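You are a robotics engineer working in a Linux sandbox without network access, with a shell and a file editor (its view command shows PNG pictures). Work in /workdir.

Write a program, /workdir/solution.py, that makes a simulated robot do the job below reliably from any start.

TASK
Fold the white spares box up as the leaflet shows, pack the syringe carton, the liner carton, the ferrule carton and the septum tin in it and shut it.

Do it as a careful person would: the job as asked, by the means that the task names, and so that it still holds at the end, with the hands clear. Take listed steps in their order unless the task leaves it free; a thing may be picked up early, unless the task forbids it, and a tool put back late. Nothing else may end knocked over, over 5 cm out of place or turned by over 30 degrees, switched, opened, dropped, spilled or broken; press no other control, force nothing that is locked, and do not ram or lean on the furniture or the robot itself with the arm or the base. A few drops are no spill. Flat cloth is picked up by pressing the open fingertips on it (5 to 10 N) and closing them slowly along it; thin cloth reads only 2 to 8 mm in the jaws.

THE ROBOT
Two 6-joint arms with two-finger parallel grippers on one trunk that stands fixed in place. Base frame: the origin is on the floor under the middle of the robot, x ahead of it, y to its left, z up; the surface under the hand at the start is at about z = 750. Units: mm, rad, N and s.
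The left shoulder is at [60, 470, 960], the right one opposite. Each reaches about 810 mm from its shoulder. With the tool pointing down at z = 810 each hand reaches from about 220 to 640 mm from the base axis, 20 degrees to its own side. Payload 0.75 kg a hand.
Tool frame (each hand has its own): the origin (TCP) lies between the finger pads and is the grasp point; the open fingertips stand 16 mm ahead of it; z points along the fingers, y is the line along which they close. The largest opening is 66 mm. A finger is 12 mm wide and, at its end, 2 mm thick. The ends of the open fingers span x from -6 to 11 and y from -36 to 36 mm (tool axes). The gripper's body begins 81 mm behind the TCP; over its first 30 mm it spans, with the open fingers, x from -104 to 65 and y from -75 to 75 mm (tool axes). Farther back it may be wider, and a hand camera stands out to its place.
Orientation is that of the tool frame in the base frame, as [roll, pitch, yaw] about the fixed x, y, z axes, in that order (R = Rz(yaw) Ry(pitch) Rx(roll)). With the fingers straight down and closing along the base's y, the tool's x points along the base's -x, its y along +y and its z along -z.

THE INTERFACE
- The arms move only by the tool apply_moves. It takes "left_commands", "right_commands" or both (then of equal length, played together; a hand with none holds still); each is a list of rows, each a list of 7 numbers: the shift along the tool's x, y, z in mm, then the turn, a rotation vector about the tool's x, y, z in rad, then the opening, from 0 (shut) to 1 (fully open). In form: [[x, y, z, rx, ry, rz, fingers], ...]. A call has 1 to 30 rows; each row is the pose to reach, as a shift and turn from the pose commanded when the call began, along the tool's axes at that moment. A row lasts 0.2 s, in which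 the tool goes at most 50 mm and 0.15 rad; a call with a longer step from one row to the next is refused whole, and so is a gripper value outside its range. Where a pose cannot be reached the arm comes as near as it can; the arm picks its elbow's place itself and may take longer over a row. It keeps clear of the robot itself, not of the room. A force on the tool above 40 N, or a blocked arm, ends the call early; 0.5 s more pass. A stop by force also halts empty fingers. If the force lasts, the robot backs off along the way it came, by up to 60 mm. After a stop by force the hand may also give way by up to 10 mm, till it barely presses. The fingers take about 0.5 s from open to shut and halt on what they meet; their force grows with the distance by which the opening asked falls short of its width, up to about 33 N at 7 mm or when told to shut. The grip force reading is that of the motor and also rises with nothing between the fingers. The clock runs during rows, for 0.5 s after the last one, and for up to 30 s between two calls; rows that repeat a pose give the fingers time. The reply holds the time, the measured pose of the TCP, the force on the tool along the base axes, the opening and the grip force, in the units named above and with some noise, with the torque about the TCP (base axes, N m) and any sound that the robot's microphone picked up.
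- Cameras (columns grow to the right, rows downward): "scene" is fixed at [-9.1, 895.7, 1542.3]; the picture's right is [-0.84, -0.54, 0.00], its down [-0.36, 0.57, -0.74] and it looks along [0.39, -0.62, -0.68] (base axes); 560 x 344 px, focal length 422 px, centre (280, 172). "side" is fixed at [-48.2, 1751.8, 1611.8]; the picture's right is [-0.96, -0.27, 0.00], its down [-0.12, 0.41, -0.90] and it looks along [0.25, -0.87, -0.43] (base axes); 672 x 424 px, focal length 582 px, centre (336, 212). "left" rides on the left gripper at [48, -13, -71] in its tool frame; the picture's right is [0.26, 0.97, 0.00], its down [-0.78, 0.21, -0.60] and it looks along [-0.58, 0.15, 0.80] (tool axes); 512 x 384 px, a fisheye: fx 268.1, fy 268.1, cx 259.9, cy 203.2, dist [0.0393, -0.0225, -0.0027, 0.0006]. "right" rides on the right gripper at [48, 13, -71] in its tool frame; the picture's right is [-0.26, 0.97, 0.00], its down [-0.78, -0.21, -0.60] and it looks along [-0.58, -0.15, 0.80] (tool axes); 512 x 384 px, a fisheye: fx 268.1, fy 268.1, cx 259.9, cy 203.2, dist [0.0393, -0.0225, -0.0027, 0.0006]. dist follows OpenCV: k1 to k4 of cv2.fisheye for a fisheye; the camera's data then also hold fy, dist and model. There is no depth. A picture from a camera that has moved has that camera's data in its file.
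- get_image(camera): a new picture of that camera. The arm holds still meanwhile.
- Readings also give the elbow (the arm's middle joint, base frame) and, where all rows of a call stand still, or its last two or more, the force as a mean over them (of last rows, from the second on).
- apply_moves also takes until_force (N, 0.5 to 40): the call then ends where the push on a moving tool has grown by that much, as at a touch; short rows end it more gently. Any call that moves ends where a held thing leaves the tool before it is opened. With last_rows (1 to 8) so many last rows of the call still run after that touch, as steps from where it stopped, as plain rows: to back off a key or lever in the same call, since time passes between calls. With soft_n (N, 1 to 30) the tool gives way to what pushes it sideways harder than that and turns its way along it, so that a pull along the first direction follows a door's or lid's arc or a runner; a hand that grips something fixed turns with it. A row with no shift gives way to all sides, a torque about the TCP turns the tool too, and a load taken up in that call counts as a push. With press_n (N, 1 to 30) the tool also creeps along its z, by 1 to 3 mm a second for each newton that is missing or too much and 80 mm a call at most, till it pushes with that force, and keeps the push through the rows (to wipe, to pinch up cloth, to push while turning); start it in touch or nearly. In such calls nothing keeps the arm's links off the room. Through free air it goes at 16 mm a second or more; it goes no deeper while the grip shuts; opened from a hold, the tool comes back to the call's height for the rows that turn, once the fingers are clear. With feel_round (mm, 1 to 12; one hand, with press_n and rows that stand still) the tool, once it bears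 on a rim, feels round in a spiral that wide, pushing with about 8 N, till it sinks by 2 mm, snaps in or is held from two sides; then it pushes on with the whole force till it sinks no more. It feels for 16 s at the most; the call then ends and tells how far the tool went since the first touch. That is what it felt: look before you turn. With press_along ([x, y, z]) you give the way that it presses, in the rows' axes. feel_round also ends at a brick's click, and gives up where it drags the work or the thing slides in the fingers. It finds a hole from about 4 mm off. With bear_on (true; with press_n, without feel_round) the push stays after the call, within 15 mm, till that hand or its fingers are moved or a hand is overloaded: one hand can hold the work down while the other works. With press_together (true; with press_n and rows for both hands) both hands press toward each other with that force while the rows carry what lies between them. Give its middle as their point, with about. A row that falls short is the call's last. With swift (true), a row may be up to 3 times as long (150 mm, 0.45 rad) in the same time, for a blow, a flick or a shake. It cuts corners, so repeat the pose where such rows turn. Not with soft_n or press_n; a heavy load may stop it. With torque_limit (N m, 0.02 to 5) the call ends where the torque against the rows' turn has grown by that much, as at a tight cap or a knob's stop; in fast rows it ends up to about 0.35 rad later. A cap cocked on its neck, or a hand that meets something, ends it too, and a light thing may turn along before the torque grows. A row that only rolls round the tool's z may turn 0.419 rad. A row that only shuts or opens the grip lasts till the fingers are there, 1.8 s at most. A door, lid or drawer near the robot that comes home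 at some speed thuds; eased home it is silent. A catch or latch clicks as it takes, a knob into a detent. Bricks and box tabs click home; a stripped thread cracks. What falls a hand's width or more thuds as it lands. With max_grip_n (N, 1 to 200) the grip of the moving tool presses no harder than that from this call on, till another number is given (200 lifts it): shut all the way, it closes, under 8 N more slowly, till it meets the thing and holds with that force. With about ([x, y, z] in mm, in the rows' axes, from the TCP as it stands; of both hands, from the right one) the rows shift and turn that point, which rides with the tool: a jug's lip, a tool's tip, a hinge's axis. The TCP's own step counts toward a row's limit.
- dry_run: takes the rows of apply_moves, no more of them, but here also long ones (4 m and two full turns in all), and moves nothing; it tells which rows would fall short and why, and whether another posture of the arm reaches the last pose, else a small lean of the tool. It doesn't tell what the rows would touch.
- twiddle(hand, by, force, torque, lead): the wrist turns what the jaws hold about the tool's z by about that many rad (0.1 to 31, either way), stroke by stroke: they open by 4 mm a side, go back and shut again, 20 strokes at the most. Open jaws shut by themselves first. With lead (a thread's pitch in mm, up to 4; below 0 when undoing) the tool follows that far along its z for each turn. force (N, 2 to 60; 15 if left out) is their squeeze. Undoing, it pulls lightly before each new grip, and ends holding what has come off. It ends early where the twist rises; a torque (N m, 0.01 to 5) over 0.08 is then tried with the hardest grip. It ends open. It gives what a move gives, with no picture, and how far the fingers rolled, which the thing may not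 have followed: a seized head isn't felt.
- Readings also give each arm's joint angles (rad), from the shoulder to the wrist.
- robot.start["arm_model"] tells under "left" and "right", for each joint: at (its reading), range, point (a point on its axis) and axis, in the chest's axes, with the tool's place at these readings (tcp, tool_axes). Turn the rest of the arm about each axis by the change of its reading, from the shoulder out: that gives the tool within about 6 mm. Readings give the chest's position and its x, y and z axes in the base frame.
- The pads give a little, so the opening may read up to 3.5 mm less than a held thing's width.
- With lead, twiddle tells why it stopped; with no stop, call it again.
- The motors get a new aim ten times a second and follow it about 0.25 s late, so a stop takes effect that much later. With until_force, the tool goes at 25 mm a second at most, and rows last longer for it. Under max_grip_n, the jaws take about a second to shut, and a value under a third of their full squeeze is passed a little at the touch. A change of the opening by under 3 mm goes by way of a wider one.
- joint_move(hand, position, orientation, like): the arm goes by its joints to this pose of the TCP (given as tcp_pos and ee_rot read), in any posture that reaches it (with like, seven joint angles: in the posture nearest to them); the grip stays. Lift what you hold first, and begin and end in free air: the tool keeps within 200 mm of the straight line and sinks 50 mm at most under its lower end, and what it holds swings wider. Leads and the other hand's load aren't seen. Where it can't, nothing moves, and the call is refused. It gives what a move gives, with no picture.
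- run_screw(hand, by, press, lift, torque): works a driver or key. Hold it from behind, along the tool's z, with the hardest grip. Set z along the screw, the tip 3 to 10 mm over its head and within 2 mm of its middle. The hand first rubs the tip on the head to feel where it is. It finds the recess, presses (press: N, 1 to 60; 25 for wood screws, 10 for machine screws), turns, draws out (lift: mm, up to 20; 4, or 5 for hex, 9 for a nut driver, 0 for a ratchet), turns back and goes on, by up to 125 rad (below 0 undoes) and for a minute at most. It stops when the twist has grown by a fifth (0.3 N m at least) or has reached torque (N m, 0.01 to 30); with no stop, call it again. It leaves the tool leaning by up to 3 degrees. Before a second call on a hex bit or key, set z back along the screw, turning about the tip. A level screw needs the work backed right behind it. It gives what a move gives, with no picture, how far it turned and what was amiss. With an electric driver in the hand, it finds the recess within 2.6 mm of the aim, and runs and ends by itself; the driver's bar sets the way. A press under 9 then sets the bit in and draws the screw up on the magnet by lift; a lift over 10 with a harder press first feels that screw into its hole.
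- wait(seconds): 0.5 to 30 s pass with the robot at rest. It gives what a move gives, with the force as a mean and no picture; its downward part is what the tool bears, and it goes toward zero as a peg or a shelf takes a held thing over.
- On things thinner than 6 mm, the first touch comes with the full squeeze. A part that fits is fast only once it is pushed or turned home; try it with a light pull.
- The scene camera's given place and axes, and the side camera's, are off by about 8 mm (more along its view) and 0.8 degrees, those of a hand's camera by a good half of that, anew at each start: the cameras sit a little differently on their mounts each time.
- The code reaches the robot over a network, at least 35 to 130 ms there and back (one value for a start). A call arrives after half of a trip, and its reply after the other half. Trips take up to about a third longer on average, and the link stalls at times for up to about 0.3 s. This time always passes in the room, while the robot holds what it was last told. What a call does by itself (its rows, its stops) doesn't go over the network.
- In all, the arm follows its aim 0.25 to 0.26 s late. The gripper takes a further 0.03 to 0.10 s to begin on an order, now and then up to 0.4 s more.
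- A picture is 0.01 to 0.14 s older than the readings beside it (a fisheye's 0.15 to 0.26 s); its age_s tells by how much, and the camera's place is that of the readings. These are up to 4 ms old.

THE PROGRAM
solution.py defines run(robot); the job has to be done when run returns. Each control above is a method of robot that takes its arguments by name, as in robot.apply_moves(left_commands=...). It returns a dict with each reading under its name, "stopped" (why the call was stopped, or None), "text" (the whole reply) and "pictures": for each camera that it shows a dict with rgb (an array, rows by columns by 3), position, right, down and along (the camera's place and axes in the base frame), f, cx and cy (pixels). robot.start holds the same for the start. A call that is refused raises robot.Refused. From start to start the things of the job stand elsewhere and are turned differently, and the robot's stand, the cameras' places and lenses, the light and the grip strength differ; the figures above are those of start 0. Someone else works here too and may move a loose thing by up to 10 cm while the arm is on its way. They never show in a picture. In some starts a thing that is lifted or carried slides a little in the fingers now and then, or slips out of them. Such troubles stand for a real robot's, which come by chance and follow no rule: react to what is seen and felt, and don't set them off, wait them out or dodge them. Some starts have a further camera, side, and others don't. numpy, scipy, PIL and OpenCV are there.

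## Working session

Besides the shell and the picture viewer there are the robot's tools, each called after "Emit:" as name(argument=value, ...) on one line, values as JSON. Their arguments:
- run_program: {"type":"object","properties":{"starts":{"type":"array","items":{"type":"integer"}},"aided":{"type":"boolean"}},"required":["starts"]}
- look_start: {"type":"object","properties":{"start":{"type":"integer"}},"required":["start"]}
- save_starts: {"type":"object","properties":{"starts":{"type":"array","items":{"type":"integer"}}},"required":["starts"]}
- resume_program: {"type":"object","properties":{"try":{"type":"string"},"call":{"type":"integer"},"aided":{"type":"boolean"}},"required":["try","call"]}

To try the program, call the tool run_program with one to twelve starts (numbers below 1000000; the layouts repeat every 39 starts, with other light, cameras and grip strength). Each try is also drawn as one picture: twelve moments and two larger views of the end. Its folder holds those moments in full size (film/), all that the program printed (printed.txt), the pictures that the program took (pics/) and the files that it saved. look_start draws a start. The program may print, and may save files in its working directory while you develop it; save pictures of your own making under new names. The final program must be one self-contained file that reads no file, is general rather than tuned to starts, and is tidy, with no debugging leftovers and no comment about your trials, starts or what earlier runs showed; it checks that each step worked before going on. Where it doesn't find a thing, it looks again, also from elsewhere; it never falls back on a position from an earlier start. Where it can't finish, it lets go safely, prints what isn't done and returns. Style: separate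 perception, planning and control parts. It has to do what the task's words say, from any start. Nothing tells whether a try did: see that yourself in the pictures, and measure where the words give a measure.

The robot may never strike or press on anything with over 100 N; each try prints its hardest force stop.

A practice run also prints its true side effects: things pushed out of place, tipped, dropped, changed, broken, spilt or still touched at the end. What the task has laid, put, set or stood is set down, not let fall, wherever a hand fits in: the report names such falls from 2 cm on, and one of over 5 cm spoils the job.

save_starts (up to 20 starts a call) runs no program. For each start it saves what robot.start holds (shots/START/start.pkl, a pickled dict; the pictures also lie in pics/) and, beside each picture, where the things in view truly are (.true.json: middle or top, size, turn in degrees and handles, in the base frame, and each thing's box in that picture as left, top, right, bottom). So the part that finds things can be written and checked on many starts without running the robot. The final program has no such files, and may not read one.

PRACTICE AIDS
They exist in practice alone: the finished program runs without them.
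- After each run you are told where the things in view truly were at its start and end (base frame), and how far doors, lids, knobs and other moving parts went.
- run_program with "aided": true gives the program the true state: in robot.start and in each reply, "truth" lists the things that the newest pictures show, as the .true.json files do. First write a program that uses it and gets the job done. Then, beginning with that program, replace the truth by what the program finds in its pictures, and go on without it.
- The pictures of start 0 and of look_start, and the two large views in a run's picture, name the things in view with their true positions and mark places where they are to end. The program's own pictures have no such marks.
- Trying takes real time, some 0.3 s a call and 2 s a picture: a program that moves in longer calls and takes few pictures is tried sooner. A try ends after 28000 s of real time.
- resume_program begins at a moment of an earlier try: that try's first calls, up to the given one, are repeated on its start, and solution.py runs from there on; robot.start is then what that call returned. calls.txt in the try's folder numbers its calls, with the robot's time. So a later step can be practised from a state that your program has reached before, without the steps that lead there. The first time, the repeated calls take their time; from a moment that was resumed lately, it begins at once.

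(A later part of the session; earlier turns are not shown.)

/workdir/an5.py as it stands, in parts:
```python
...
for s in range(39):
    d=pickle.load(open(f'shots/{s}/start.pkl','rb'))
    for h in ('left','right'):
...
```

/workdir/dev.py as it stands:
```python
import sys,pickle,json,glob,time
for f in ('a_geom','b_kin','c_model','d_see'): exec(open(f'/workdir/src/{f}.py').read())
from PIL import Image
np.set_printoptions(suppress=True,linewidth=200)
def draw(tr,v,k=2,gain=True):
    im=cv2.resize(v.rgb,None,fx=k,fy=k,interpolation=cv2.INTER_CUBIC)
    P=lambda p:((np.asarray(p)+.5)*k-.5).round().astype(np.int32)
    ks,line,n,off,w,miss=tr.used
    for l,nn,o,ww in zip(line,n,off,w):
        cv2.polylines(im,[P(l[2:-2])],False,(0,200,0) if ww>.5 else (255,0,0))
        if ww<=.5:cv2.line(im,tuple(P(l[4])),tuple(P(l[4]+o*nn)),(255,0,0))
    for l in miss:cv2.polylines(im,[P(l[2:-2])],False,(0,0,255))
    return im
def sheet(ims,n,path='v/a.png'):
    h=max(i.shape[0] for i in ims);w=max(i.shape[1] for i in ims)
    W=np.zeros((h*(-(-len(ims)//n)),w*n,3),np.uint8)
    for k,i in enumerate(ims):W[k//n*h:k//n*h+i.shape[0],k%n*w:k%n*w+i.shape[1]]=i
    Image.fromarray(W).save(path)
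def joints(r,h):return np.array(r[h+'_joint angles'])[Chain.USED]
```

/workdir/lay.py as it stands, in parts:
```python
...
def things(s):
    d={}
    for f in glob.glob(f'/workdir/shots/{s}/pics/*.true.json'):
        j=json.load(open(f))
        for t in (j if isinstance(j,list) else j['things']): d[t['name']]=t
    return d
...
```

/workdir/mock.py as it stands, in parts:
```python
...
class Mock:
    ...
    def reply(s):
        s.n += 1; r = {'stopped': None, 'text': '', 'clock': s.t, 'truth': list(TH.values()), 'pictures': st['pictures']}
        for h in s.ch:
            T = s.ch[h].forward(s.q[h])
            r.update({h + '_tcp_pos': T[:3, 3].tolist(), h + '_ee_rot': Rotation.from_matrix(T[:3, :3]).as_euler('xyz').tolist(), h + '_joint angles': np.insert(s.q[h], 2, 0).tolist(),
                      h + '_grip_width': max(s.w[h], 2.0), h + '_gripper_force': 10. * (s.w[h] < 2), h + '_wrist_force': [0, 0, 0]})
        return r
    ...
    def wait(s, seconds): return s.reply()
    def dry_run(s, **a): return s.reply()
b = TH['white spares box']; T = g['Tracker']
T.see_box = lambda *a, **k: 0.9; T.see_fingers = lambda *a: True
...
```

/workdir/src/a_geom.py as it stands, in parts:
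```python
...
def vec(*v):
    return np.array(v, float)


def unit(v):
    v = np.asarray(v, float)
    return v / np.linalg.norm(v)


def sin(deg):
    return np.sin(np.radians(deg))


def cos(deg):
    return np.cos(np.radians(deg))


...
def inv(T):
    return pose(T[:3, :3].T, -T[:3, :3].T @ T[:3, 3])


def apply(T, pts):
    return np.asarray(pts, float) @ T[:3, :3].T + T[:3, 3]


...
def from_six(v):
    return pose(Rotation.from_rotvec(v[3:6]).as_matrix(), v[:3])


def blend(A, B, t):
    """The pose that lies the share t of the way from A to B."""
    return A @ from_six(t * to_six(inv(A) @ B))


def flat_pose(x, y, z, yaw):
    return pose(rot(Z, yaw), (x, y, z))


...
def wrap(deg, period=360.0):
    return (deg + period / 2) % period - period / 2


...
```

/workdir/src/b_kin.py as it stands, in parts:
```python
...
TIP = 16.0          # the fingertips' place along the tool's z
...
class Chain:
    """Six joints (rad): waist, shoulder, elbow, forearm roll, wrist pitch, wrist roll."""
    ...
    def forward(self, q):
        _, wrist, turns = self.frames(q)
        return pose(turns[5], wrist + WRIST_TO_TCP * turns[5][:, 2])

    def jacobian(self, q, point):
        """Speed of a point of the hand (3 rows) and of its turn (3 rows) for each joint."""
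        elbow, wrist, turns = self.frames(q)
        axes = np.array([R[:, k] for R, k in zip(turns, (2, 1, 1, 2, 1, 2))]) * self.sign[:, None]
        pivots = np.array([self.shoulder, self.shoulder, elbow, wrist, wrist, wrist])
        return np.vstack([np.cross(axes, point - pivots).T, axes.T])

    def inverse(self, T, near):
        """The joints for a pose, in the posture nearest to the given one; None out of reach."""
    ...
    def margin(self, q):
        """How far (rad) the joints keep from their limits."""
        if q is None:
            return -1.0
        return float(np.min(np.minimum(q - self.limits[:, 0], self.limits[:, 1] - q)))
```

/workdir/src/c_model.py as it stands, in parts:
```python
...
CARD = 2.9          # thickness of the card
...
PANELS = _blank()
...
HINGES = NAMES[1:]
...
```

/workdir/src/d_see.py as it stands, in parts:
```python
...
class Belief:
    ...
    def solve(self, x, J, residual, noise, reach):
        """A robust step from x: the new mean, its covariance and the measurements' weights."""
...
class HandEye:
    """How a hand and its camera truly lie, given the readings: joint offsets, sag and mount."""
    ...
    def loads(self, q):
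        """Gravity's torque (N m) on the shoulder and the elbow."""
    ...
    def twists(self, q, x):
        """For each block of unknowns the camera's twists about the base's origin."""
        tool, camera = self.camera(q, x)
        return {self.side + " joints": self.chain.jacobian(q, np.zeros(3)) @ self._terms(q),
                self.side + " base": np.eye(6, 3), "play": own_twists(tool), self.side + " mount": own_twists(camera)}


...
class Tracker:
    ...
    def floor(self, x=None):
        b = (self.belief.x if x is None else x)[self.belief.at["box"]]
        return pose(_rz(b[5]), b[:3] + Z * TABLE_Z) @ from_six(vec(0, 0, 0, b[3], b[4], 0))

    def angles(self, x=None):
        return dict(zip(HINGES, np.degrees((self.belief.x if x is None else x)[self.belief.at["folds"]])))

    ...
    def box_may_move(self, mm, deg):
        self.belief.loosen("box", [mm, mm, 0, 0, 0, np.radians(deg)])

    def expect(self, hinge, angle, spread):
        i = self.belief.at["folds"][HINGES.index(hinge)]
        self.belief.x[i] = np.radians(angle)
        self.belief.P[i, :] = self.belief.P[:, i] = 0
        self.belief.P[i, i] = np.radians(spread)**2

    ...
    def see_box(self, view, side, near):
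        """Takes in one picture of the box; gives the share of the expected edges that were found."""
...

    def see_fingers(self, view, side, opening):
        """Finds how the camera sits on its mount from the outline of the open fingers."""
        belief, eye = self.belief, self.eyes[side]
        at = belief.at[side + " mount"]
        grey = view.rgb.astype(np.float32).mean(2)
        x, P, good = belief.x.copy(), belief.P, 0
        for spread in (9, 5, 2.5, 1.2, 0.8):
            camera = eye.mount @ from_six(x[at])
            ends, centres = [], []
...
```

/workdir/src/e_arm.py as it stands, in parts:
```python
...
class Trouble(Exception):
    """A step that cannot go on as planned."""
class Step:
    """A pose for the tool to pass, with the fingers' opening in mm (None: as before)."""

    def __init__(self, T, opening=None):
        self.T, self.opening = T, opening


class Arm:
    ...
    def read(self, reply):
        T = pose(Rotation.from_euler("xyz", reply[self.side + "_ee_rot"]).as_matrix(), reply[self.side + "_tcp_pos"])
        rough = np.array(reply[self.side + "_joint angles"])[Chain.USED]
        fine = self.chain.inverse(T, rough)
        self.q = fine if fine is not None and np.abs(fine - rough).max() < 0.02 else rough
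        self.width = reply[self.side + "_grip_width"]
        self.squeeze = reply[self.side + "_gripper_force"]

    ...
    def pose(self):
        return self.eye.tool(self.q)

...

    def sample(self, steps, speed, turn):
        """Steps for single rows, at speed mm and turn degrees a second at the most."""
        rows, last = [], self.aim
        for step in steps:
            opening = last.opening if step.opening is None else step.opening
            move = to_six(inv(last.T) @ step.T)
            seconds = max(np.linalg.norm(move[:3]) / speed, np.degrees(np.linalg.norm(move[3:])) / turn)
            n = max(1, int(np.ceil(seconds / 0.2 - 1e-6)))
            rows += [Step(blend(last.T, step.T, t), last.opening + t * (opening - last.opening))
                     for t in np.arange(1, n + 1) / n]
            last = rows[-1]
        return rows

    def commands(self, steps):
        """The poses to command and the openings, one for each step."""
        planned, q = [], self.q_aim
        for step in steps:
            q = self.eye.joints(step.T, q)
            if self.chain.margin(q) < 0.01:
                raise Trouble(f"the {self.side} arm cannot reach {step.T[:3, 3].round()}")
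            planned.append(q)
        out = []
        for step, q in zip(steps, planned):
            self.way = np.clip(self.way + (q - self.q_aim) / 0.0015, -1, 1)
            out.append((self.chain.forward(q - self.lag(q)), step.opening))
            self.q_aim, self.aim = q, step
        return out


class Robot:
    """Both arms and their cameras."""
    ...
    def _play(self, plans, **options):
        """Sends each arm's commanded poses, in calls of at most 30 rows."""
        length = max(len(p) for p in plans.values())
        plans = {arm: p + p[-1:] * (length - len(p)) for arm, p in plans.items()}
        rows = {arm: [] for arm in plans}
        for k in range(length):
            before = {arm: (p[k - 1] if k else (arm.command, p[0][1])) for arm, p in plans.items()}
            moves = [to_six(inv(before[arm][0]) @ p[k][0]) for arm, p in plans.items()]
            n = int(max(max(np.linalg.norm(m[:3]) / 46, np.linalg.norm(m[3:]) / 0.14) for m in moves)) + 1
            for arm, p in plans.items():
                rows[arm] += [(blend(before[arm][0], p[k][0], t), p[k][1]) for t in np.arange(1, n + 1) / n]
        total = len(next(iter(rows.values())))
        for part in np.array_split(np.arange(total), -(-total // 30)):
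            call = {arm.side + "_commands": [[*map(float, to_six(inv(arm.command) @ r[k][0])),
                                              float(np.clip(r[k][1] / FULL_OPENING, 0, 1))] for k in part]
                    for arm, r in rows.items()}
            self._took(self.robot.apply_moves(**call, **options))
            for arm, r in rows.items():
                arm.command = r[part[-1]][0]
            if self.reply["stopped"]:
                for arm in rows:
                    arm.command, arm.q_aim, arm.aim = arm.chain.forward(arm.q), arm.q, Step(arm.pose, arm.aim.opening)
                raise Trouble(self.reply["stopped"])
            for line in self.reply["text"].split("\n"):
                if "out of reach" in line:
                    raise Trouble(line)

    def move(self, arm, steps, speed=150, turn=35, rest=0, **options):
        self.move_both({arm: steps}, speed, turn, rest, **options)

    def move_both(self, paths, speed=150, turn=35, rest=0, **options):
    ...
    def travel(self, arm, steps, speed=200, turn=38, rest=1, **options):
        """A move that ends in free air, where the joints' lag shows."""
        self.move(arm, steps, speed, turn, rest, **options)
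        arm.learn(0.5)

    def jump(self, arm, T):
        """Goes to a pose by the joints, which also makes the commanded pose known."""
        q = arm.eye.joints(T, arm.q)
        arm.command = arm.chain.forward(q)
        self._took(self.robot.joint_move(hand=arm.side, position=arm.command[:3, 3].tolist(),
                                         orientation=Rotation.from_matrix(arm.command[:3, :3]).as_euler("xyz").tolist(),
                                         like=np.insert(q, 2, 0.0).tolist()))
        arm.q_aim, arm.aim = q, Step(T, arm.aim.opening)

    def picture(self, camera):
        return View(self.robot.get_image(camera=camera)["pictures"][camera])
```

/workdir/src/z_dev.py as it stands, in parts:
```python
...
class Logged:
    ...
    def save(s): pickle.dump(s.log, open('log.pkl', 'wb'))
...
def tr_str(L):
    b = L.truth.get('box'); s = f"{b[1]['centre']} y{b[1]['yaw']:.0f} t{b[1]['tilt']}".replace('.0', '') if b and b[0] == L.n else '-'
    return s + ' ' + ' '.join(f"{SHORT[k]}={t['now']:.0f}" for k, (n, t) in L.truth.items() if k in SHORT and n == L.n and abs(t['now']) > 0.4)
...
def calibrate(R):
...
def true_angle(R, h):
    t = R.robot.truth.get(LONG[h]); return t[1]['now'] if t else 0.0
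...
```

```bash
cd /workdir && cat > an7.py <<'E'
exec(open('dev.py').read())
rows=[]
for f in sorted(glob.glob('runs/*/log.pkl')):
    log=pickle.load(open(f,'rb')); st=log[0][2]; ch=Chain(st,'left'); eye=HandEye(Belief(),ch,'left')
    cmd=None; qc=None
    for k,a,r in log[1:]:
        if 'left_tcp_pos' not in r or k=='dry_run': continue
        T=pose(Rotation.from_euler('xyz',r['left_ee_rot']).as_matrix(),r['left_tcp_pos']); q=ch.inverse(T,joints(r,'left'))
        if q is None: cmd=None; continue
        still=False; way=np.zeros(6)
        if k=='joint_move' and a['hand']=='left':
            cmd=pose(Rotation.from_euler('xyz',a['orientation']).as_matrix(),a['position']); qprev=q; continue
        if cmd is None: continue
        if k=='apply_moves' and a.get('left_commands'):
            if r['stopped'] or 'press_n' in a or 'out of reach' in r['text']: cmd=None; continue
            R_=a['left_commands']; cmd=cmd@from_six(np.array(R_[-1][:6])); still=len(R_)>1 and np.allclose(R_[-1][:6],R_[-2][:6])
        qc=ch.inverse(cmd,q)
        if qc is None: continue
        J=ch.jacobian(q,T[:3,3]); J[:3]/=1000
        tau=J.T@np.r_[r['left_wrist_force'],r['left_wrist_torque']]
        rows.append((int(f.split('/')[1][:3]),int(f.split('start')[1].split('/')[0]),still,*q,*(qc-q),*tau,*eye.loads(q),T[2,3],*r['left_wrist_force'],*(q-qprev)));qprev=q
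A=np.array(rows,float); np.save('/tmp/A.npy',A); print(A.shape)
for j in range(6):
    m=A[:,2]>0
    M=np.c_[A[m,9+j],np.ones(m.sum()),A[m,21],A[m,22]]; y=A[m,15+j]
    c=np.linalg.lstsq(M,y,rcond=None)[0]; print(j,c.round(3),'res',np.std(y-M@c).round(3),'sd',np.std(y).round(3))
E
python3 an7.py
```

```text
Traceback (most recent call last):
  File "/workdir/an7.py", line 4, in <module>
    log=pickle.load(open(f,'rb')); st=log[0][2]; ch=Chain(st,'left'); eye=HandEye(Belief(),ch,'left')
                                      ~~~~~~^^^
KeyError: 2
```

```bash
cd /workdir && sed -i "s#glob.glob('runs/\*/log.pkl')):#glob.glob('runs/*/log.pkl'))[4:]:#" an7.py && ls runs/*/log.pkl | head -8 && python3 an7.py
```

```text
runs/003_start0/log.pkl
runs/004_start0/log.pkl
runs/004_start3/log.pkl
runs/004_start5/log.pkl
runs/005_start0/log.pkl
runs/006_start0/log.pkl
runs/007_start0/log.pkl
runs/007_start117/log.pkl
(476, 33)
0 [-74.337  -0.567   0.185  -0.126] res 0.496 sd 0.631
1 [-60.705  -3.273  -0.165   1.   ] res 1.69 sd 2.347
2 [-354.587   -0.428    0.289   -1.219] res 1.759 sd 3.251
3 [ 4.202  0.153  0.02  -0.111] res 0.202 sd 0.208
4 [-3.981  0.453  0.644 -1.849] res 1.976 sd 2.12
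5 [-2.539  0.038  0.001 -0.016] res 0.053 sd 0.055
```

```bash
cd /workdir && cat > an8.py <<'E'
import numpy as np, cv2
A=np.load('/tmp/A.npy'); free=A[:,23]>790
W=np.full((600,1200,3),255,np.uint8)
for j in range(6):
    ox,oy=(j%3)*400,(j//3)*300
    x=A[:,21] if j==1 else A[:,22] if j==2 else np.clip(A[:,27+j],-.1,.1); y=-A[:,9+j]*1000
    x0,x1=x.min(),x.max(); y0,y1=np.percentile(y,[1,99])+[-3,3]
    for xi,yi,f,w in zip(x,y,free,A[:,27+j]):
        col=((200,0,0) if w>0.002 else (0,0,220) if w<-0.002 else (0,160,0))
        cv2.circle(W,(int(ox+30+(xi-x0)/(x1-x0)*360),int(oy+280-(yi-y0)/(y1-y0)*260)),2 if f else 3,col,-1 if f else 1)
    cv2.putText(W,f'j{j} x {x0:.2f}..{x1:.2f} y {y0:.0f}..{y1:.0f}',(ox+30,oy+14),0,.45,(0,0,0))
    yy=int(oy+280+y0/(y1-y0)*260); cv2.line(W,(ox+30,yy),(ox+390,yy),(0,0,0))
cv2.imwrite('v/a.png',W[:,:,::-1])
E
python3 an8.py; W=200 ./show 014 0 7 | cut -c1-330; sed -n 7,12p runs/014_start0/more.txt | cut -c1-400; cat exp/e6.py | head -0; grep -h "F \[" runs/011_start17/more.txt | sed -n 1,6p | cut -c1-200
```

```text
== 0
0.81 [ 1. 2. -0. -2. -2. -4.] [-1. -1. 1. 1. -1. 1.]
[409.109 258.529 -0.035 -0. 0. 0.009]
wing_l 4 -1 10 0 [0d w54.3 g0 z-0.3,1.0 F23] [0d w52.0 g9 z-0.4,1.2 F24] [4d w51.8 g9 z2.7,1.0 F24] [1d w31.3 g1 z5.5,1.7 F9] [1d w16.6 g0 z6.5,2.3 F11] [1d w0.2 g12 z9.2,9.1 F12] [1d w0.2 g12 z14.2,1
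 rest [412, 260, 752] y1 t0 
flap 4 -1 14 0 the left arm cannot reach [383. 551. 852.]
TROUBLE the left arm cannot reach [383. 551. 884.]
0.81 [ 1.  2. -0. -2. -2. -4.] [-1. -1.  1.  1. -1.  1.]
[409.109 258.529  -0.035  -0.      0.      0.009]
wing_l 4 -1 10 0 [0d w54.3 g0 z-0.3,1.0 F23] [0d w52.0 g9 z-0.4,1.2 F24] [4d w51.8 g9 z2.7,1.0 F24] [1d w31.3 g1 z5.5,1.7 F9] [1d w16.6 g0 z6.5,2.3 F11] [1d w0.2 g12 z9.2,9.1 F12] [1d w0.2 g12 z14.2,14.1 F13]
    rest [412, 260, 752] y1 t0 wing_l=1
flap 4 -1 14 0 the left arm cannot reach [383. 551. 852.]
TROUBLE the left arm cannot reach [383. 551. 884.]
15  [-144.7    0.7    1.5] [-88.1   0.5   4.2] err [-4.5  0.6  5.6] [ 0.2  0.3 -0.2] w 56.7 g 8.7 F [-18.   8.  27.] | [489, 295, 751] y0 t0 
16  [-121.8   -0.4   36.3] [-86.6  -0.2   4.9] err [-0.2 -0.3  0.9] [ 0.1 -0.3  0.2] w 47.1 g 0.0 F [-11.   2.   7.] | [497, 294, 751] y1 t0 side_l=7
20 LOOK 0.85 true 7.2 0.0 [-143.5    2.7  109.7] [-77.5   2.4 109.4] err [ 1.5 -0.5 -0.5] [-0.1  0.2 -0. ] w 66.0 g 0.1 F [12. -5. -2.] | [502, 294, 752] y0 t0 side_l=7
```

View /workdir/v/a.png

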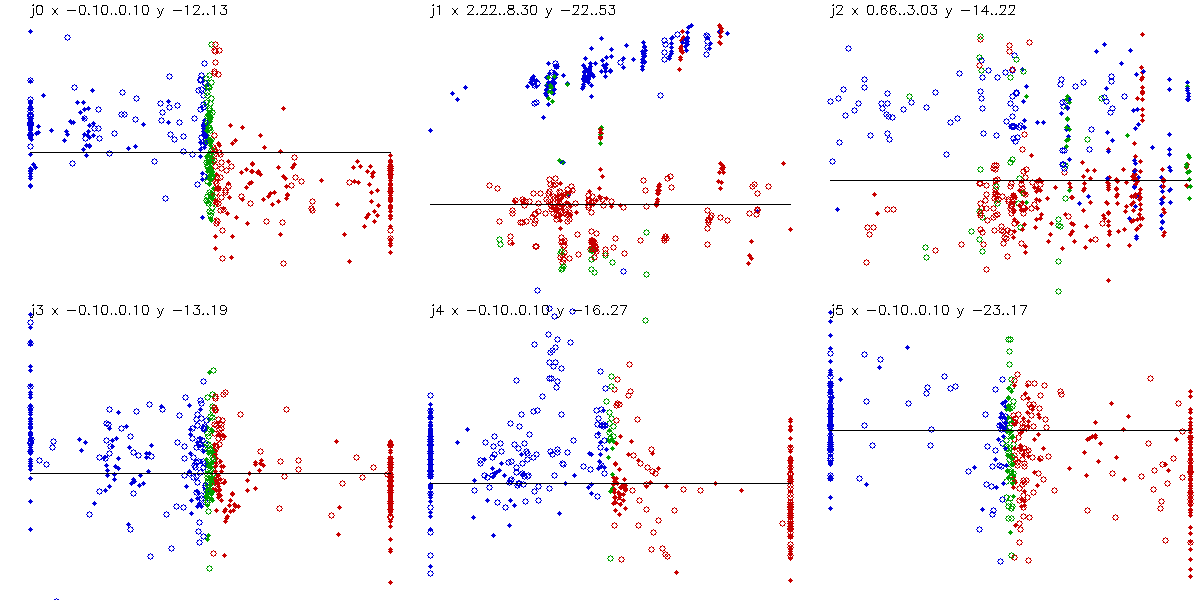

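```bash
cd /workdir && cat > an9.py <<'E'
exec(open('dev.py').read())
A=np.load('/tmp/A.npy'); st=pickle.load(open('shots/0/start.pkl','rb')); ch=Chain(st,'left')
A=A[A[:,2]>0]
for mode in ('full','three','pinv'):
    M=[];y=[]
    for r in A:
        q=r[3:9]; J=ch.jacobian(q,ch.forward(q)[:3,3]); J[:3]/=1000
        G=np.linalg.inv(J.T)[:3] if mode=='full' else np.c_[np.linalg.inv(J[:3,:3].T),np.zeros((3,3))] if mode=='three' else np.linalg.pinv(J[:3].T)
        M.append(np.c_[G*r[9:15],G[:,1]*r[21],G[:,2]*r[22],G[:,1],G[:,2]]); y.append(r[24:27])
    M=np.vstack(M);y=np.concatenate(y); c=np.linalg.lstsq(M,y,rcond=None)[0]
    print(mode,c.round(2),(y-M@c).reshape(-1,3).std(0).round(1),y.reshape(-1,3).std(0).round(1))
for r in A[(A[:,0]==11)&(A[:,1]==56)][:34]: print(r[23].round(0),(r[9:15]*-1000).round(0),r[24:27].round(0),r[15:21].round(1))
E
python3 an9.py
```

```text
full [-107.63 -146.02 -122.41   -8.64  -82.89   38.88   -0.44    0.2    -0.4    -1.1 ] [4.1 2.3 3.2] [10.3  4.9  9.4]
three [ -77.68 -116.79 -220.69   -0.      0.     -0.     -0.29   -0.34   -1.46   -0.64] [4.8 2.3 5.6] [10.3  4.9  9.4]
pinv [-108.11 -131.38 -461.65 -212.92 -198.64    0.     -0.21   -0.59   -1.7    -1.21] [5.8 2.5 4.1] [10.3  4.9  9.4]
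1008.0 [ 3. 37.  1. -2. -1.  1.] [13. -7.  1.] [-0.1  0.4 -3.6  0.2 -2.8  0. ]
892.0 [ 4. 12. -1.  2.  2.  7.] [-17.   4.  -1.] [ 0.   1.4  4.7 -0.3  2.9  0. ]
854.0 [ -3.  41.   5.  -0.  -1. -10.] [15. -3. -4.] [-1.1  0.2 -4.2  0.1 -2.6 -0.1]
849.0 [-1. 51. -5.  3.  9.  3.] [16. -9. -4.] [ 1.1  0.3 -4.4  0.  -3.5  0. ]
856.0 [ 2. 45. -0.  0.  3. -4.] [13. -6. -3.] [ 0.1  0.  -3.9  0.1 -2.7 -0.1]
791.0 [-1. 37. -1. -6.  4. 14.] [10. -5. -6.] [-0.1  0.6 -3.2  0.1 -1.8  0.1]
779.0 [-1.  1.  1. -1.  1. -6.] [ 2. -2.  5.] [ 0.2 -2.1 -1.9 -0.  -0.2 -0.1]
769.0 [ -1. -13.  -2.   2.  23.  -4.] [-0.  2. 28.] [-0.3 -8.3 -3.3  0.1  1.3 -0.1]
```

```bash
cd /workdir && cat > an10.py <<'E'
exec(open('dev.py').read()); from lay import things
import collections
W=np.full((5*240,8*190,3),255,np.uint8); names=collections.Counter()
for s in range(39):
    d=things(s); ox,oy=(s%8)*190,(s//8)*240
    P=lambda p:np.c_[ox+np.asarray(p)[:,0]/4.4,oy+(850-np.asarray(p)[:,1])/5.5*1.0].astype(np.int32)
    P=lambda p:np.c_[ox+np.asarray(p)[:,0]/5,oy+(820-np.asarray(p)[:,1])/5].astype(np.int32)
    b=d['white spares box']; B=flat_pose(*b['centre'][:2],0,b['yaw'])
    for p in PANELS.values(): cv2.polylines(W,[P(apply(B,np.c_[p.outline,np.zeros(len(p.outline))]))],True,(0,0,255))
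    for k,t in d.items():
        if 'size' in t and 'centre' in t and 'spares box' not in k:
            names[k]+=1; sx,sy=t['size'][:2]
            cv2.polylines(W,[P(apply(flat_pose(*t['centre'][:2],0,t['yaw']),[(i*sx/2,j*sy/2,0) for i,j in((1,1),(1,-1),(-1,-1),(-1,1))]))],True,(0,140,0) if any(w in k for w in('carton','septum','tray')) else (220,0,0))
    cv2.circle(W,tuple(P([(60,470)])[0]),20,(0,0,0)); cv2.line(W,*map(tuple,P([(170,800),(170,-350)])),(150,150,150)); cv2.putText(W,str(s),(ox+3,oy+14),0,.5,(0,0,0))
Image.fromarray(W).save('v/a.png'); print(names)
for k,t in things(19).items():
    if 'size' in t and 'centre' in t: print(k,t['centre'],t['size'],t['yaw'])
E
python3 an10.py
```

```text
Counter({'syringe carton': 39, 'liner carton': 39, 'ferrule carton': 39, 'septum tin': 39, 'grey picking tray': 36, 'headspace cap': 18, 'lab beaker': 7, 'headspace vial': 7, 'cap': 4, 'vial cap': 3, 'watch glass': 1})
white spares box [396.0, 392.0, 751.0] [183.0, 163.0, 3.0] 29.0
syringe carton [496.0, 98.0, 764.0] [135.0, 30.0, 20.0] -15.0
liner carton [463.0, 24.0, 763.0] [92.0, 36.0, 18.0] -20.0
ferrule carton [408.0, -46.0, 763.0] [50.0, 36.0, 18.0] -13.0
septum tin [491.0, -72.0, 764.0] [44.0, 44.0, 20.0] -17.0
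grey picking tray [470.0, 14.0, 756.0] [190.0, 260.0, 12.0] -17.0
headspace cap [655.0, 36.0, 821.0] [21.0, 22.0, 11.0] -90.0
```

View /workdir/v/a.png

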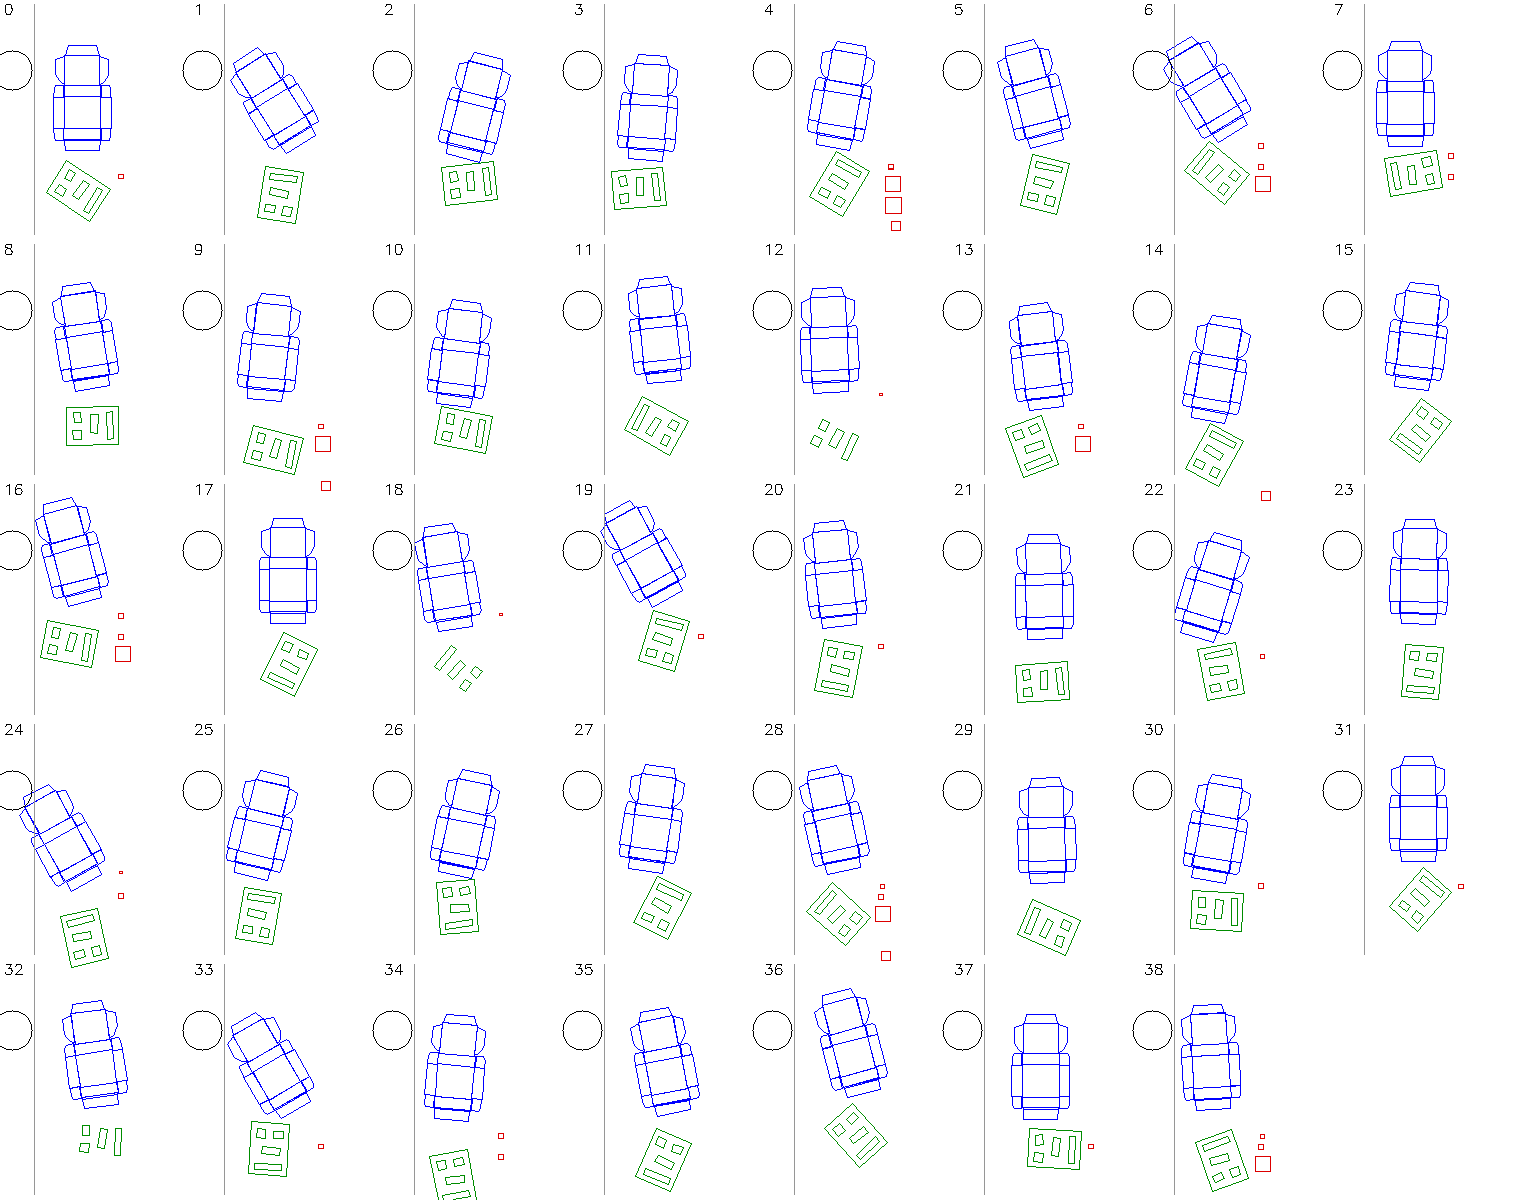

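```bash
cd /workdir && cat > an11.py <<'E'
exec(open('dev.py').read()); from lay import things
ims=[]
for s in (6,19,24,17,22,10):
    st=pickle.load(open(f'shots/{s}/start.pkl','rb')); p=st['pictures']['scene']; ims.append(np.ascontiguousarray(p['rgb'])); cv2.putText(ims[-1],str(s),(5,20),0,.7,(255,0,0),2)
sheet(ims,2)
for s in range(0,39,2):
    st=pickle.load(open(f'shots/{s}/start.pkl','rb')); p=st['pictures']['scene']; b=things(s)['white spares box']
    print(s,np.round(p['position']),round(np.degrees(np.arctan2(p['along'][1],p['along'][0]))),b['yaw'],'side' in st['pictures'],np.round(st['left_tcp_pos']),np.round(st['right_tcp_pos']))
E
python3 an11.py
```

```text
0 [  -9.  896. 1542.] -58 0.0 True [ 358.  216. 1017.] [ 344.  -83. 1002.]
2 [  75. 1006. 1374.] -59 -14.0 True [ 328.  134. 1015.] [ 266. -114. 1064.]
4 [  84. 1039. 1390.] -63 -10.0 True [ 261.  127. 1079.] [ 385. -162.  979.]
6 [ 102.  973. 1509.] -62 31.0 True [ 373.  268. 1051.] [352. -37. 956.]
8 [  44.  848. 1631.] -55 9.0 True [ 305.  180. 1081.] [ 275.  -94. 1054.]
10 [ -24.  870. 1447.] -57 -7.0 True [336. 112. 995.] [ 320. -153. 1065.]
12 [   6.  917. 1425.] -63 2.0 True [394. 140. 957.] [ 327. -134. 1060.]
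14 [ 179.  831. 1513.] -69 -10.0 True [ 353.   26. 1003.] [ 404. -321. 1026.]
16 [  37. 1167. 1394.] -63 15.0 True [ 348.  347. 1052.] [352. -38. 956.]
18 [ 140.  931. 1598.] -66 9.0 True [ 421.  275. 1022.] [ 270. -107. 1064.]
20 [ -55.  881. 1455.] -53 6.0 True [ 362.  209. 1008.] [348. -60. 998.]
22 [-103. -492. 1353.] 53 -17.0 True [ 325.  142. 1059.] [ 326. -138. 1027.]
24 [ 944. -271. 1583.] 149 29.0 True [ 353.   30. 1006.] [ 355. -221. 1018.]
26 [-136. -386. 1517.] 45 -12.0 True [ 356.  220. 1063.] [ 332. -122. 1024.]
28 [ 120.  929. 1489.] -64 12.0 True [ 315.  162. 1070.] [ 382. -169.  989.]
30 [ 210.  986. 1437.] -74 -10.0 True [ 342.   90. 1012.] [ 365. -204. 1025.]
32 [ -44.  878. 1420.] -50 8.0 True [ 365.  204. 1036.] [ 276.  -90. 1080.]
34 [-159.  652. 1538.] -45 -5.0 True [ 278.   85. 1066.] [ 370. -196. 1039.]
36 [ -23.  649. 1654.] -39 15.0 True [ 361.  328. 1051.] [ 285.  -53. 1047.]
38 [ 130. -411. 1641.] 64 3.0 True [ 315.  162. 1061.] [ 367. -201. 1008.]
```

View /workdir/v/a.png

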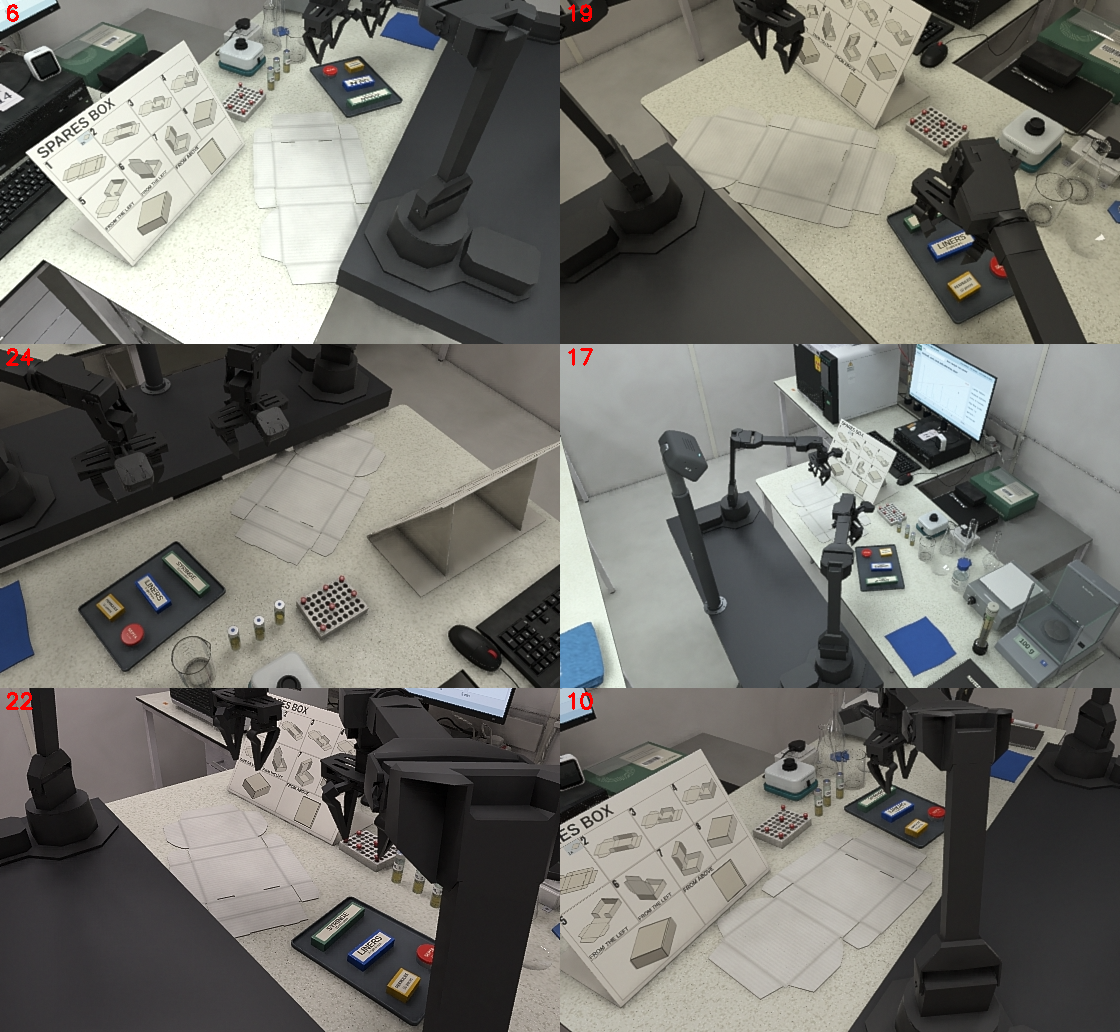

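```bash
cd /workdir && python3 - <<'E'
import re
s=open('src/e_arm.py').read()
s=s.replace('''    """A pose for the tool to pass, with the fingers' opening in mm (None: as before)."""

    def __init__(self, T, opening=None):
        self.T, self.opening = T, opening
''','''    """A pose for the tool to pass, with the fingers' opening in mm (None: as before).
    To press on something, the tool is aimed lower by the depth."""

    def __init__(self, T, opening=None, depth=0.0):
        self.T, self.opening, self.depth = T, opening, depth
''')
s=s.replace('''            seconds = max(np.linalg.norm(move[:3]) / speed, np.degrees(np.linalg.norm(move[3:])) / turn)
            n = max(1, int(np.ceil(seconds / 0.2 - 1e-6)))
            rows += [Step(blend(last.T, step.T, t), last.opening + t * (opening - last.opening))
                     for t in np.arange(1, n + 1) / n]''','''            shift = np.linalg.norm(step.T[:3, 3] - last.T[:3, 3] - Z * (step.depth - last.depth))
            seconds = max(shift / speed, np.degrees(np.linalg.norm(move[3:])) / turn)
            n = max(1, int(np.ceil(seconds / 0.2 - 1e-6)))
            rows += [Step(blend(last.T, step.T, t), opening if opening == 0 else last.opening + t * (opening - last.opening),
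                          last.depth + t * (step.depth - last.depth)) for t in np.arange(1, n + 1) / n]''')
s=s.replace('''            q = self.eye.joints(step.T, q)
            if self.chain.margin''','''            q = self.eye.joints(pose(None, -Z * step.depth) @ step.T, q)
            if self.chain.margin''')
s=s.replace('''/ 0.0015, -1, 1)
''','''/ 0.0015, -1, 1)
            if step.depth > 1:
                self.way[1] = 1
''')
s=s.replace('''    def sample(self, steps''','''    def posture(self, T):
        """The joints for a pose with the forearm and the wrist least rolled; None out of reach."""
        q = self.eye.joints(T, np.zeros(6))
        if q is not None and abs(q[3]) > np.pi / 2:
            q = self.eye.joints(T, q * (1, 1, 1, 0, -1, 1) - np.pi * np.sign(q[5]) * np.eye(6)[5])
        return None if q is None else wrap(q, 2 * np.pi)

    def ease(self, steps):
        """How far (rad) the joints keep from their limits along a path."""
        q, least = self.posture(steps[0].T), np.pi
        for step in steps:
            q = None if q is None else self.eye.joints(step.T, q)
            least = min(least, self.chain.margin(q))
        return least

    def sample(self, steps''')
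s=s.replace('''    def jump(self''','''    def swing(self, arm, step, **options):
        """Goes to a step through free air, along a straight line but with the wrist's joints turning evenly."""
        q0, q1 = arm.q_aim, arm.posture(step.T)
        if arm.chain.margin(q1) < 0.01:
            raise Trouble(f"the {arm.side} arm cannot reach {step.T[:3, 3].round()}")
        n = int(np.abs(q1 - q0).max() / 0.12) + 1
        steps = []
        for t in np.arange(1, n + 1) / n:
            T = arm.eye.tool(q0 + t * (q1 - q0))
            T[2, 3] = max(T[2, 3], arm.aim.T[2, 3] + t * (step.T[2, 3] - arm.aim.T[2, 3]))
            steps.append(Step(T, step.opening))
        self.travel(arm, steps, **options)

    def jump(self''')
s=s.replace('''            for line in self.reply["text"].split("\\n"):
                if "out of reach" in line:
                    raise Trouble(line)
''','''            for line in self.reply["text"].split("\\n"):
                if "out of reach" in line:
                    raise Trouble(line)
        for arm in plans:
            arm.q_aim = arm.chain.inverse(arm.chain.forward(arm.q_aim), arm.q)
''')
open('src/e_arm.py','w').write(s)
s=open('src/d_see.py').read()
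s=s.replace('''    def see_fingers(self''','''    def touch(self, side, q, point, height):
        """Takes in that a point of the tool lies at a height above the table."""
        belief, eye = self.belief, self.eyes[side]
        place = apply(eye.tool(q), point)
        J = np.zeros((1, len(belief.x)))
        for block in (side + " joints", side + " base"):
            J[0, belief.at[block]] = np.r_[Z, np.cross(place, Z)] @ eye.twists(q, belief.x)[block]
        J[0, belief.at["box"][2]] = -1
        belief.x, belief.P, _ = belief.solve(belief.x, J, vec(self.floor()[2, 3] + height - place[2]), vec(0.4), 8.0)

    def see_fingers(self''')
open('src/d_see.py','w').write(s)
E
cat > src/f_plan.py <<'E'


# =====================================================================================
# Planning: the tool's paths for each manoeuvre
# =====================================================================================

TIP_MIDDLE = 2.6    # the middle of the fingertips along the tool's x
INNER, MIDDLE, OUTER = -1, 0, 1


def tool_pose(point, along, closing, opening=0.0, finger=MIDDLE, flip=1):
    """The pose that has a fingertip at the point; the OUTER finger is the one on the closing axis' far side."""
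    z = unit(along)
    y = flip * unit(np.asarray(closing, float) - z * (z @ closing))
    R = np.c_[np.cross(y, z), y, z]
    return pose(R, np.asarray(point, float) - R @ (TIP_MIDDLE, flip * finger * opening / 2, TIP))


class Crease:
    """Paths in the plane across a level crease: x leads out along the flat flap and z up, from the hinge's axis.
    A tool with a positive tilt leans over the panel that the flap hangs on."""

    def __init__(self, floor, name, flip=1, along=0.0):
        p = PANELS[name]
        across = np.cross(Z, p.outward)
        self.frame = floor @ pose(np.c_[p.outward, across, Z], p.hinge + along * across)
        self.length = p.length + (PANELS["inner"].length if name == "top" else 0)
        self.flip = flip

    @staticmethod
    def on_flap(angle, r, outside=0.0):
        return vec(r * cos(angle) + outside * sin(angle), 0, r * sin(angle) - outside * cos(angle))

    def tool(self, point, tilt, opening=0.0, finger=MIDDLE):
        return self.frame @ tool_pose(point, (sin(tilt), 0, -cos(tilt)), (cos(tilt), 0, sin(tilt)), opening, finger, self.flip)

    def step(self, point, tilt, opening=0.0, finger=MIDDLE, depth=0.0):
        return Step(self.tool(point, tilt, opening, finger), opening, depth)
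E
cat >> src/z_dev.py <<'E'
def save_state(R, tag, **extra):
    d = dict(x=R.tracker.belief.x, P=R.tracker.belief.P, start={k: v for k, v in R.robot.start.items() if k != 'pictures'}, truth=R.robot.truth, n=R.robot.n, extra=extra,
             arms={s: dict(command=a.command, aim=(a.aim.T, a.aim.opening, a.aim.depth), q_aim=a.q_aim, way=a.way, learnt=a.learnt) for s, a in R.arms.items()})
    pickle.dump(d, open(f'state_{tag}.pkl', 'wb')); print('STATE', tag, 'call', R.robot.n)
def load_state(L, path):
    d = pickle.load(open(path, 'rb')); now = L.start; L.start = {**d['start'], **now}; R = Robot(L)
    R.tracker.belief.x, R.tracker.belief.P = d['x'], d['P']; L.truth = {**d['truth'], **L.truth}; L.n = d['n']
    for s, a in R.arms.items():
        a.__dict__.update(d['arms'][s]); a.aim = Step(*a.aim)
    R.extra = d['extra']; return R
def run(robot):
    sys.stdout = open('more.txt', 'w', buffering=1)
    L = Logged(robot); R = load_state(L, RESUME) if RESUME else Robot(L)
    try: experiment(R)
    except Trouble as e: print('TROUBLE', e)
    finally: L.save()
RESUME = None
E
cat > exp/e8.py <<'E'
def experiment(R):
    calibrate(R); tr, L = R.tracker, R.left
    def ang(name): return true_angle(R, name) + (true_angle(R, 'inner') if name == 'top' else 0)
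    def look(name, T, mm=8):
        R.swing(L, Step(T, 66), max_grip_n=200); tr.box_may_move(mm, 2)
        v = R.picture('left')
        for h in HINGES: tr.expect(h, true_angle(R, h), 1.5)
        return tr.see_box(v, 'left', L.q)
    def crease(name, flip=None):
        if flip: return Crease(tr.floor(), name, flip)
        return max((Crease(tr.floor(), name, f) for f in (1, -1)), key=lambda c: L.ease([c.step((0, 0, 30), t) for t in (0, 15, 30, 45)]))
    for name in ('side_l', 'side_r', 'top', 'wing_l', 'flap', 'wing_r'):
        C = crease(name); n = C.length; out = []
        def st(tag):
            T = inv(C.frame) @ L.pose; a, b = (apply(T, (2.6, k * C.flip * L.width / 2, TIP)) for k in (-1, 1))
            out.append(f"{tag}[{ang(name):.0f}d w{L.width:.1f} g{L.squeeze:.0f} i{a[0]:.0f},{a[2]:.1f} o{b[0]:.0f},{b[2]:.1f} F{R.reply['left_wrist_force'][2]:.0f}]")
        def flush(): print(name, *out); out.clear()
        try:
            for attempt in range(3):
                look(name, C.tool((n / 2, 0, 85), 0)); C = crease(name, C.flip)
                d = min(5.5, 62 - n); w = n + d + 4; r0 = -2.6; P = vec(-d, 0, CARD / 2)
                R.travel(L, [C.step(P + 20 * Z, r0, w, INNER)]); R.travel(L, [C.step(P + 7 * Z, r0, w, INNER)], speed=40)
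                R.move(L, [C.step(P, r0, w, INNER, 3.5)], speed=25, rest=1); st('touch')
                tr.touch('left', L.q, (2.6, -C.flip * L.width / 2, TIP), CARD); C = crease(name, C.flip)
                dep = 4.0; c = n - 7
                R.move(L, [Step(C.tool(P, r0, w, INNER), c, dep)], rest=3); st('shut')
                w = min(L.width + 2, n + d); P = vec(n - w, 0, CARD / 2)
                R.move(L, [Step(C.tool(P, r, w, INNER), c, dep) for r in (5, 12, 22, 32, 42)], turn=25); st('roll')
                ok = L.squeeze > 3
                R.move(L, [C.step(P + 8 * Z, 42, 66, INNER)], rest=1)
                R.move(L, [C.step((n / 2, 0, 60), 25, 66)]); st('up'); flush()
                if ok: break
            look(name, C.tool((n / 2, 0, 85), 0), 12); C = crease(name, C.flip); a0 = tr.angles()[name] + (tr.angles()['inner'] if name == 'top' else 0); st(f'est{a0:.0f}')
            E = C.on_flap(a0, n, CARD / 2); zt = 3.5; h = E[2] - zt; w = E[0] + 12
            R.travel(L, [C.step((E[0] + 6, 0, zt + 20), 0, w, OUTER)]); R.travel(L, [C.step((E[0] + 6, 0, zt), 0, w, OUTER)], speed=40); st('fork')
            def fork(a):
                E = C.on_flap(a, n, CARD / 2); w = h / np.tan(np.radians(a)) + CARD / sin(a)
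                return Step(C.tool(E - h * Z, 0, w, OUTER), 0)
            R.move(L, [fork(a0)], rest=4, max_grip_n=6); st('met')
            for part in ((a0 + 4, a0 + 8, 32), (40, 50), (62, 76, 90)):
                R.move(L, [fork(a) for a in part], speed=25); st('f')
            r = n - h; flush()
            R.move(L, [Step(C.tool(C.on_flap(a, r), a - 90), 0) for a in (95, 105, 120, 135)]); st('135')
            R.move(L, [C.step(C.on_flap(a, r, CARD / 2), t, w, OUTER) for a, t, w in ((137, 42, 10), (140, 30, 22), (145, 15, 30), (150, -3, 30))], max_grip_n=200); st('150')
            R.move(L, [C.step(C.on_flap(a, r, CARD / 2), -3, 30, OUTER) for a in (160, 170)], speed=40); st('170')
            R.move(L, [C.step((-r, 0, CARD * 1.5), -3, 30, OUTER, 2.0)], speed=30, rest=2); st('flat')
            R.move(L, [C.step(C.on_flap(a, r, CARD / 2), -3, 30, OUTER) for a in (170, 155, 140, 125, 110, 100, 90, 80)], speed=50); st('back')
            R.move(L, [C.step(C.on_flap(80, r) + 40 * Z, 0, 30, OUTER)])
            look(name, C.tool((0, 0, 110), 0), 12); st('rest'); flush()
        except Trouble as e:
            flush(); print('TROUBLE', e); R.move(L, [Step(pose(None, Z * 80) @ L.aim.T, 66)], max_grip_n=200)
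        print('   ', tr_str(R.robot))
    save_state(R, 'a'); R.robot.wait(seconds=20); R.picture('scene'); print(tr_str(R.robot))
E
./mk e8 && python3 mock.py 0
```

```text
oksolution.py:1013: RuntimeWarning: divide by zero encountered in scalar divide
  E = C.on_flap(a, n, CARD / 2); w = h / np.tan(np.radians(a)) + CARD / sin(a)
solution.py:1013: RuntimeWarning: invalid value encountered in scalar add
  E = C.on_flap(a, n, CARD / 2); w = h / np.tan(np.radians(a)) + CARD / sin(a)
Traceback (most recent call last):
  File "/workdir/mock.py", line 37, in <module>
    m = Mock(); g['run'](m); sys.stdout = sys.__stdout__
                ~~~~~~~~^^^
  File "solution.py", line 973, in run
    try: experiment(R)
         ~~~~~~~~~~^^^
  File "solution.py", line 1015, in experiment
    R.move(L, [fork(a0)], rest=4, max_grip_n=6); st('met')
    ~~~~~~^^^^^^^^^^^^^^^^^^^^^^^^^^^^^^^^^^^^^
  File "solution.py", line 831, in move
    self.move_both({arm: steps}, speed, turn, rest, **options)
    ~~~~~~~~~~~~~~^^^^^^^^^^^^^^^^^^^^^^^^^^^^^^^^^^^^^^^^^^^^
  File "solution.py", line 836, in move_both
    rows = arm.sample(steps, speed, turn)
  File "solution.py", line 761, in sample
    n = max(1, int(np.ceil(seconds / 0.2 - 1e-6)))
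               ~~~^^^^^^^^^^^^^^^^^^^^^^^^^^^^^^^
ValueError: cannot convert float NaN to integer
```

```bash
cd /workdir && sed -i "s/E = C.on_flap(a0, n, CARD \/ 2); zt = 3.5/a0 = max(a0, 10); E = C.on_flap(a0, n, CARD \/ 2); zt = 3.5/" exp/e8.py && ./mk e8 && python3 mock.py 0 && python3 mock.py 8
```

```text
ok
mock end 369 s 235 calls
TROUBLE the left arm cannot reach [504. 490. 814.]
TROUBLE the left arm cannot reach [504. 490. 814.]
mock end 324 s 205 callsMOCK big joint step left [ 0.   -0.01  0.03  0.98 -0.02 -0.98] [-0.01  0.5   2.08  0.47 -0.12 -1.95]
```

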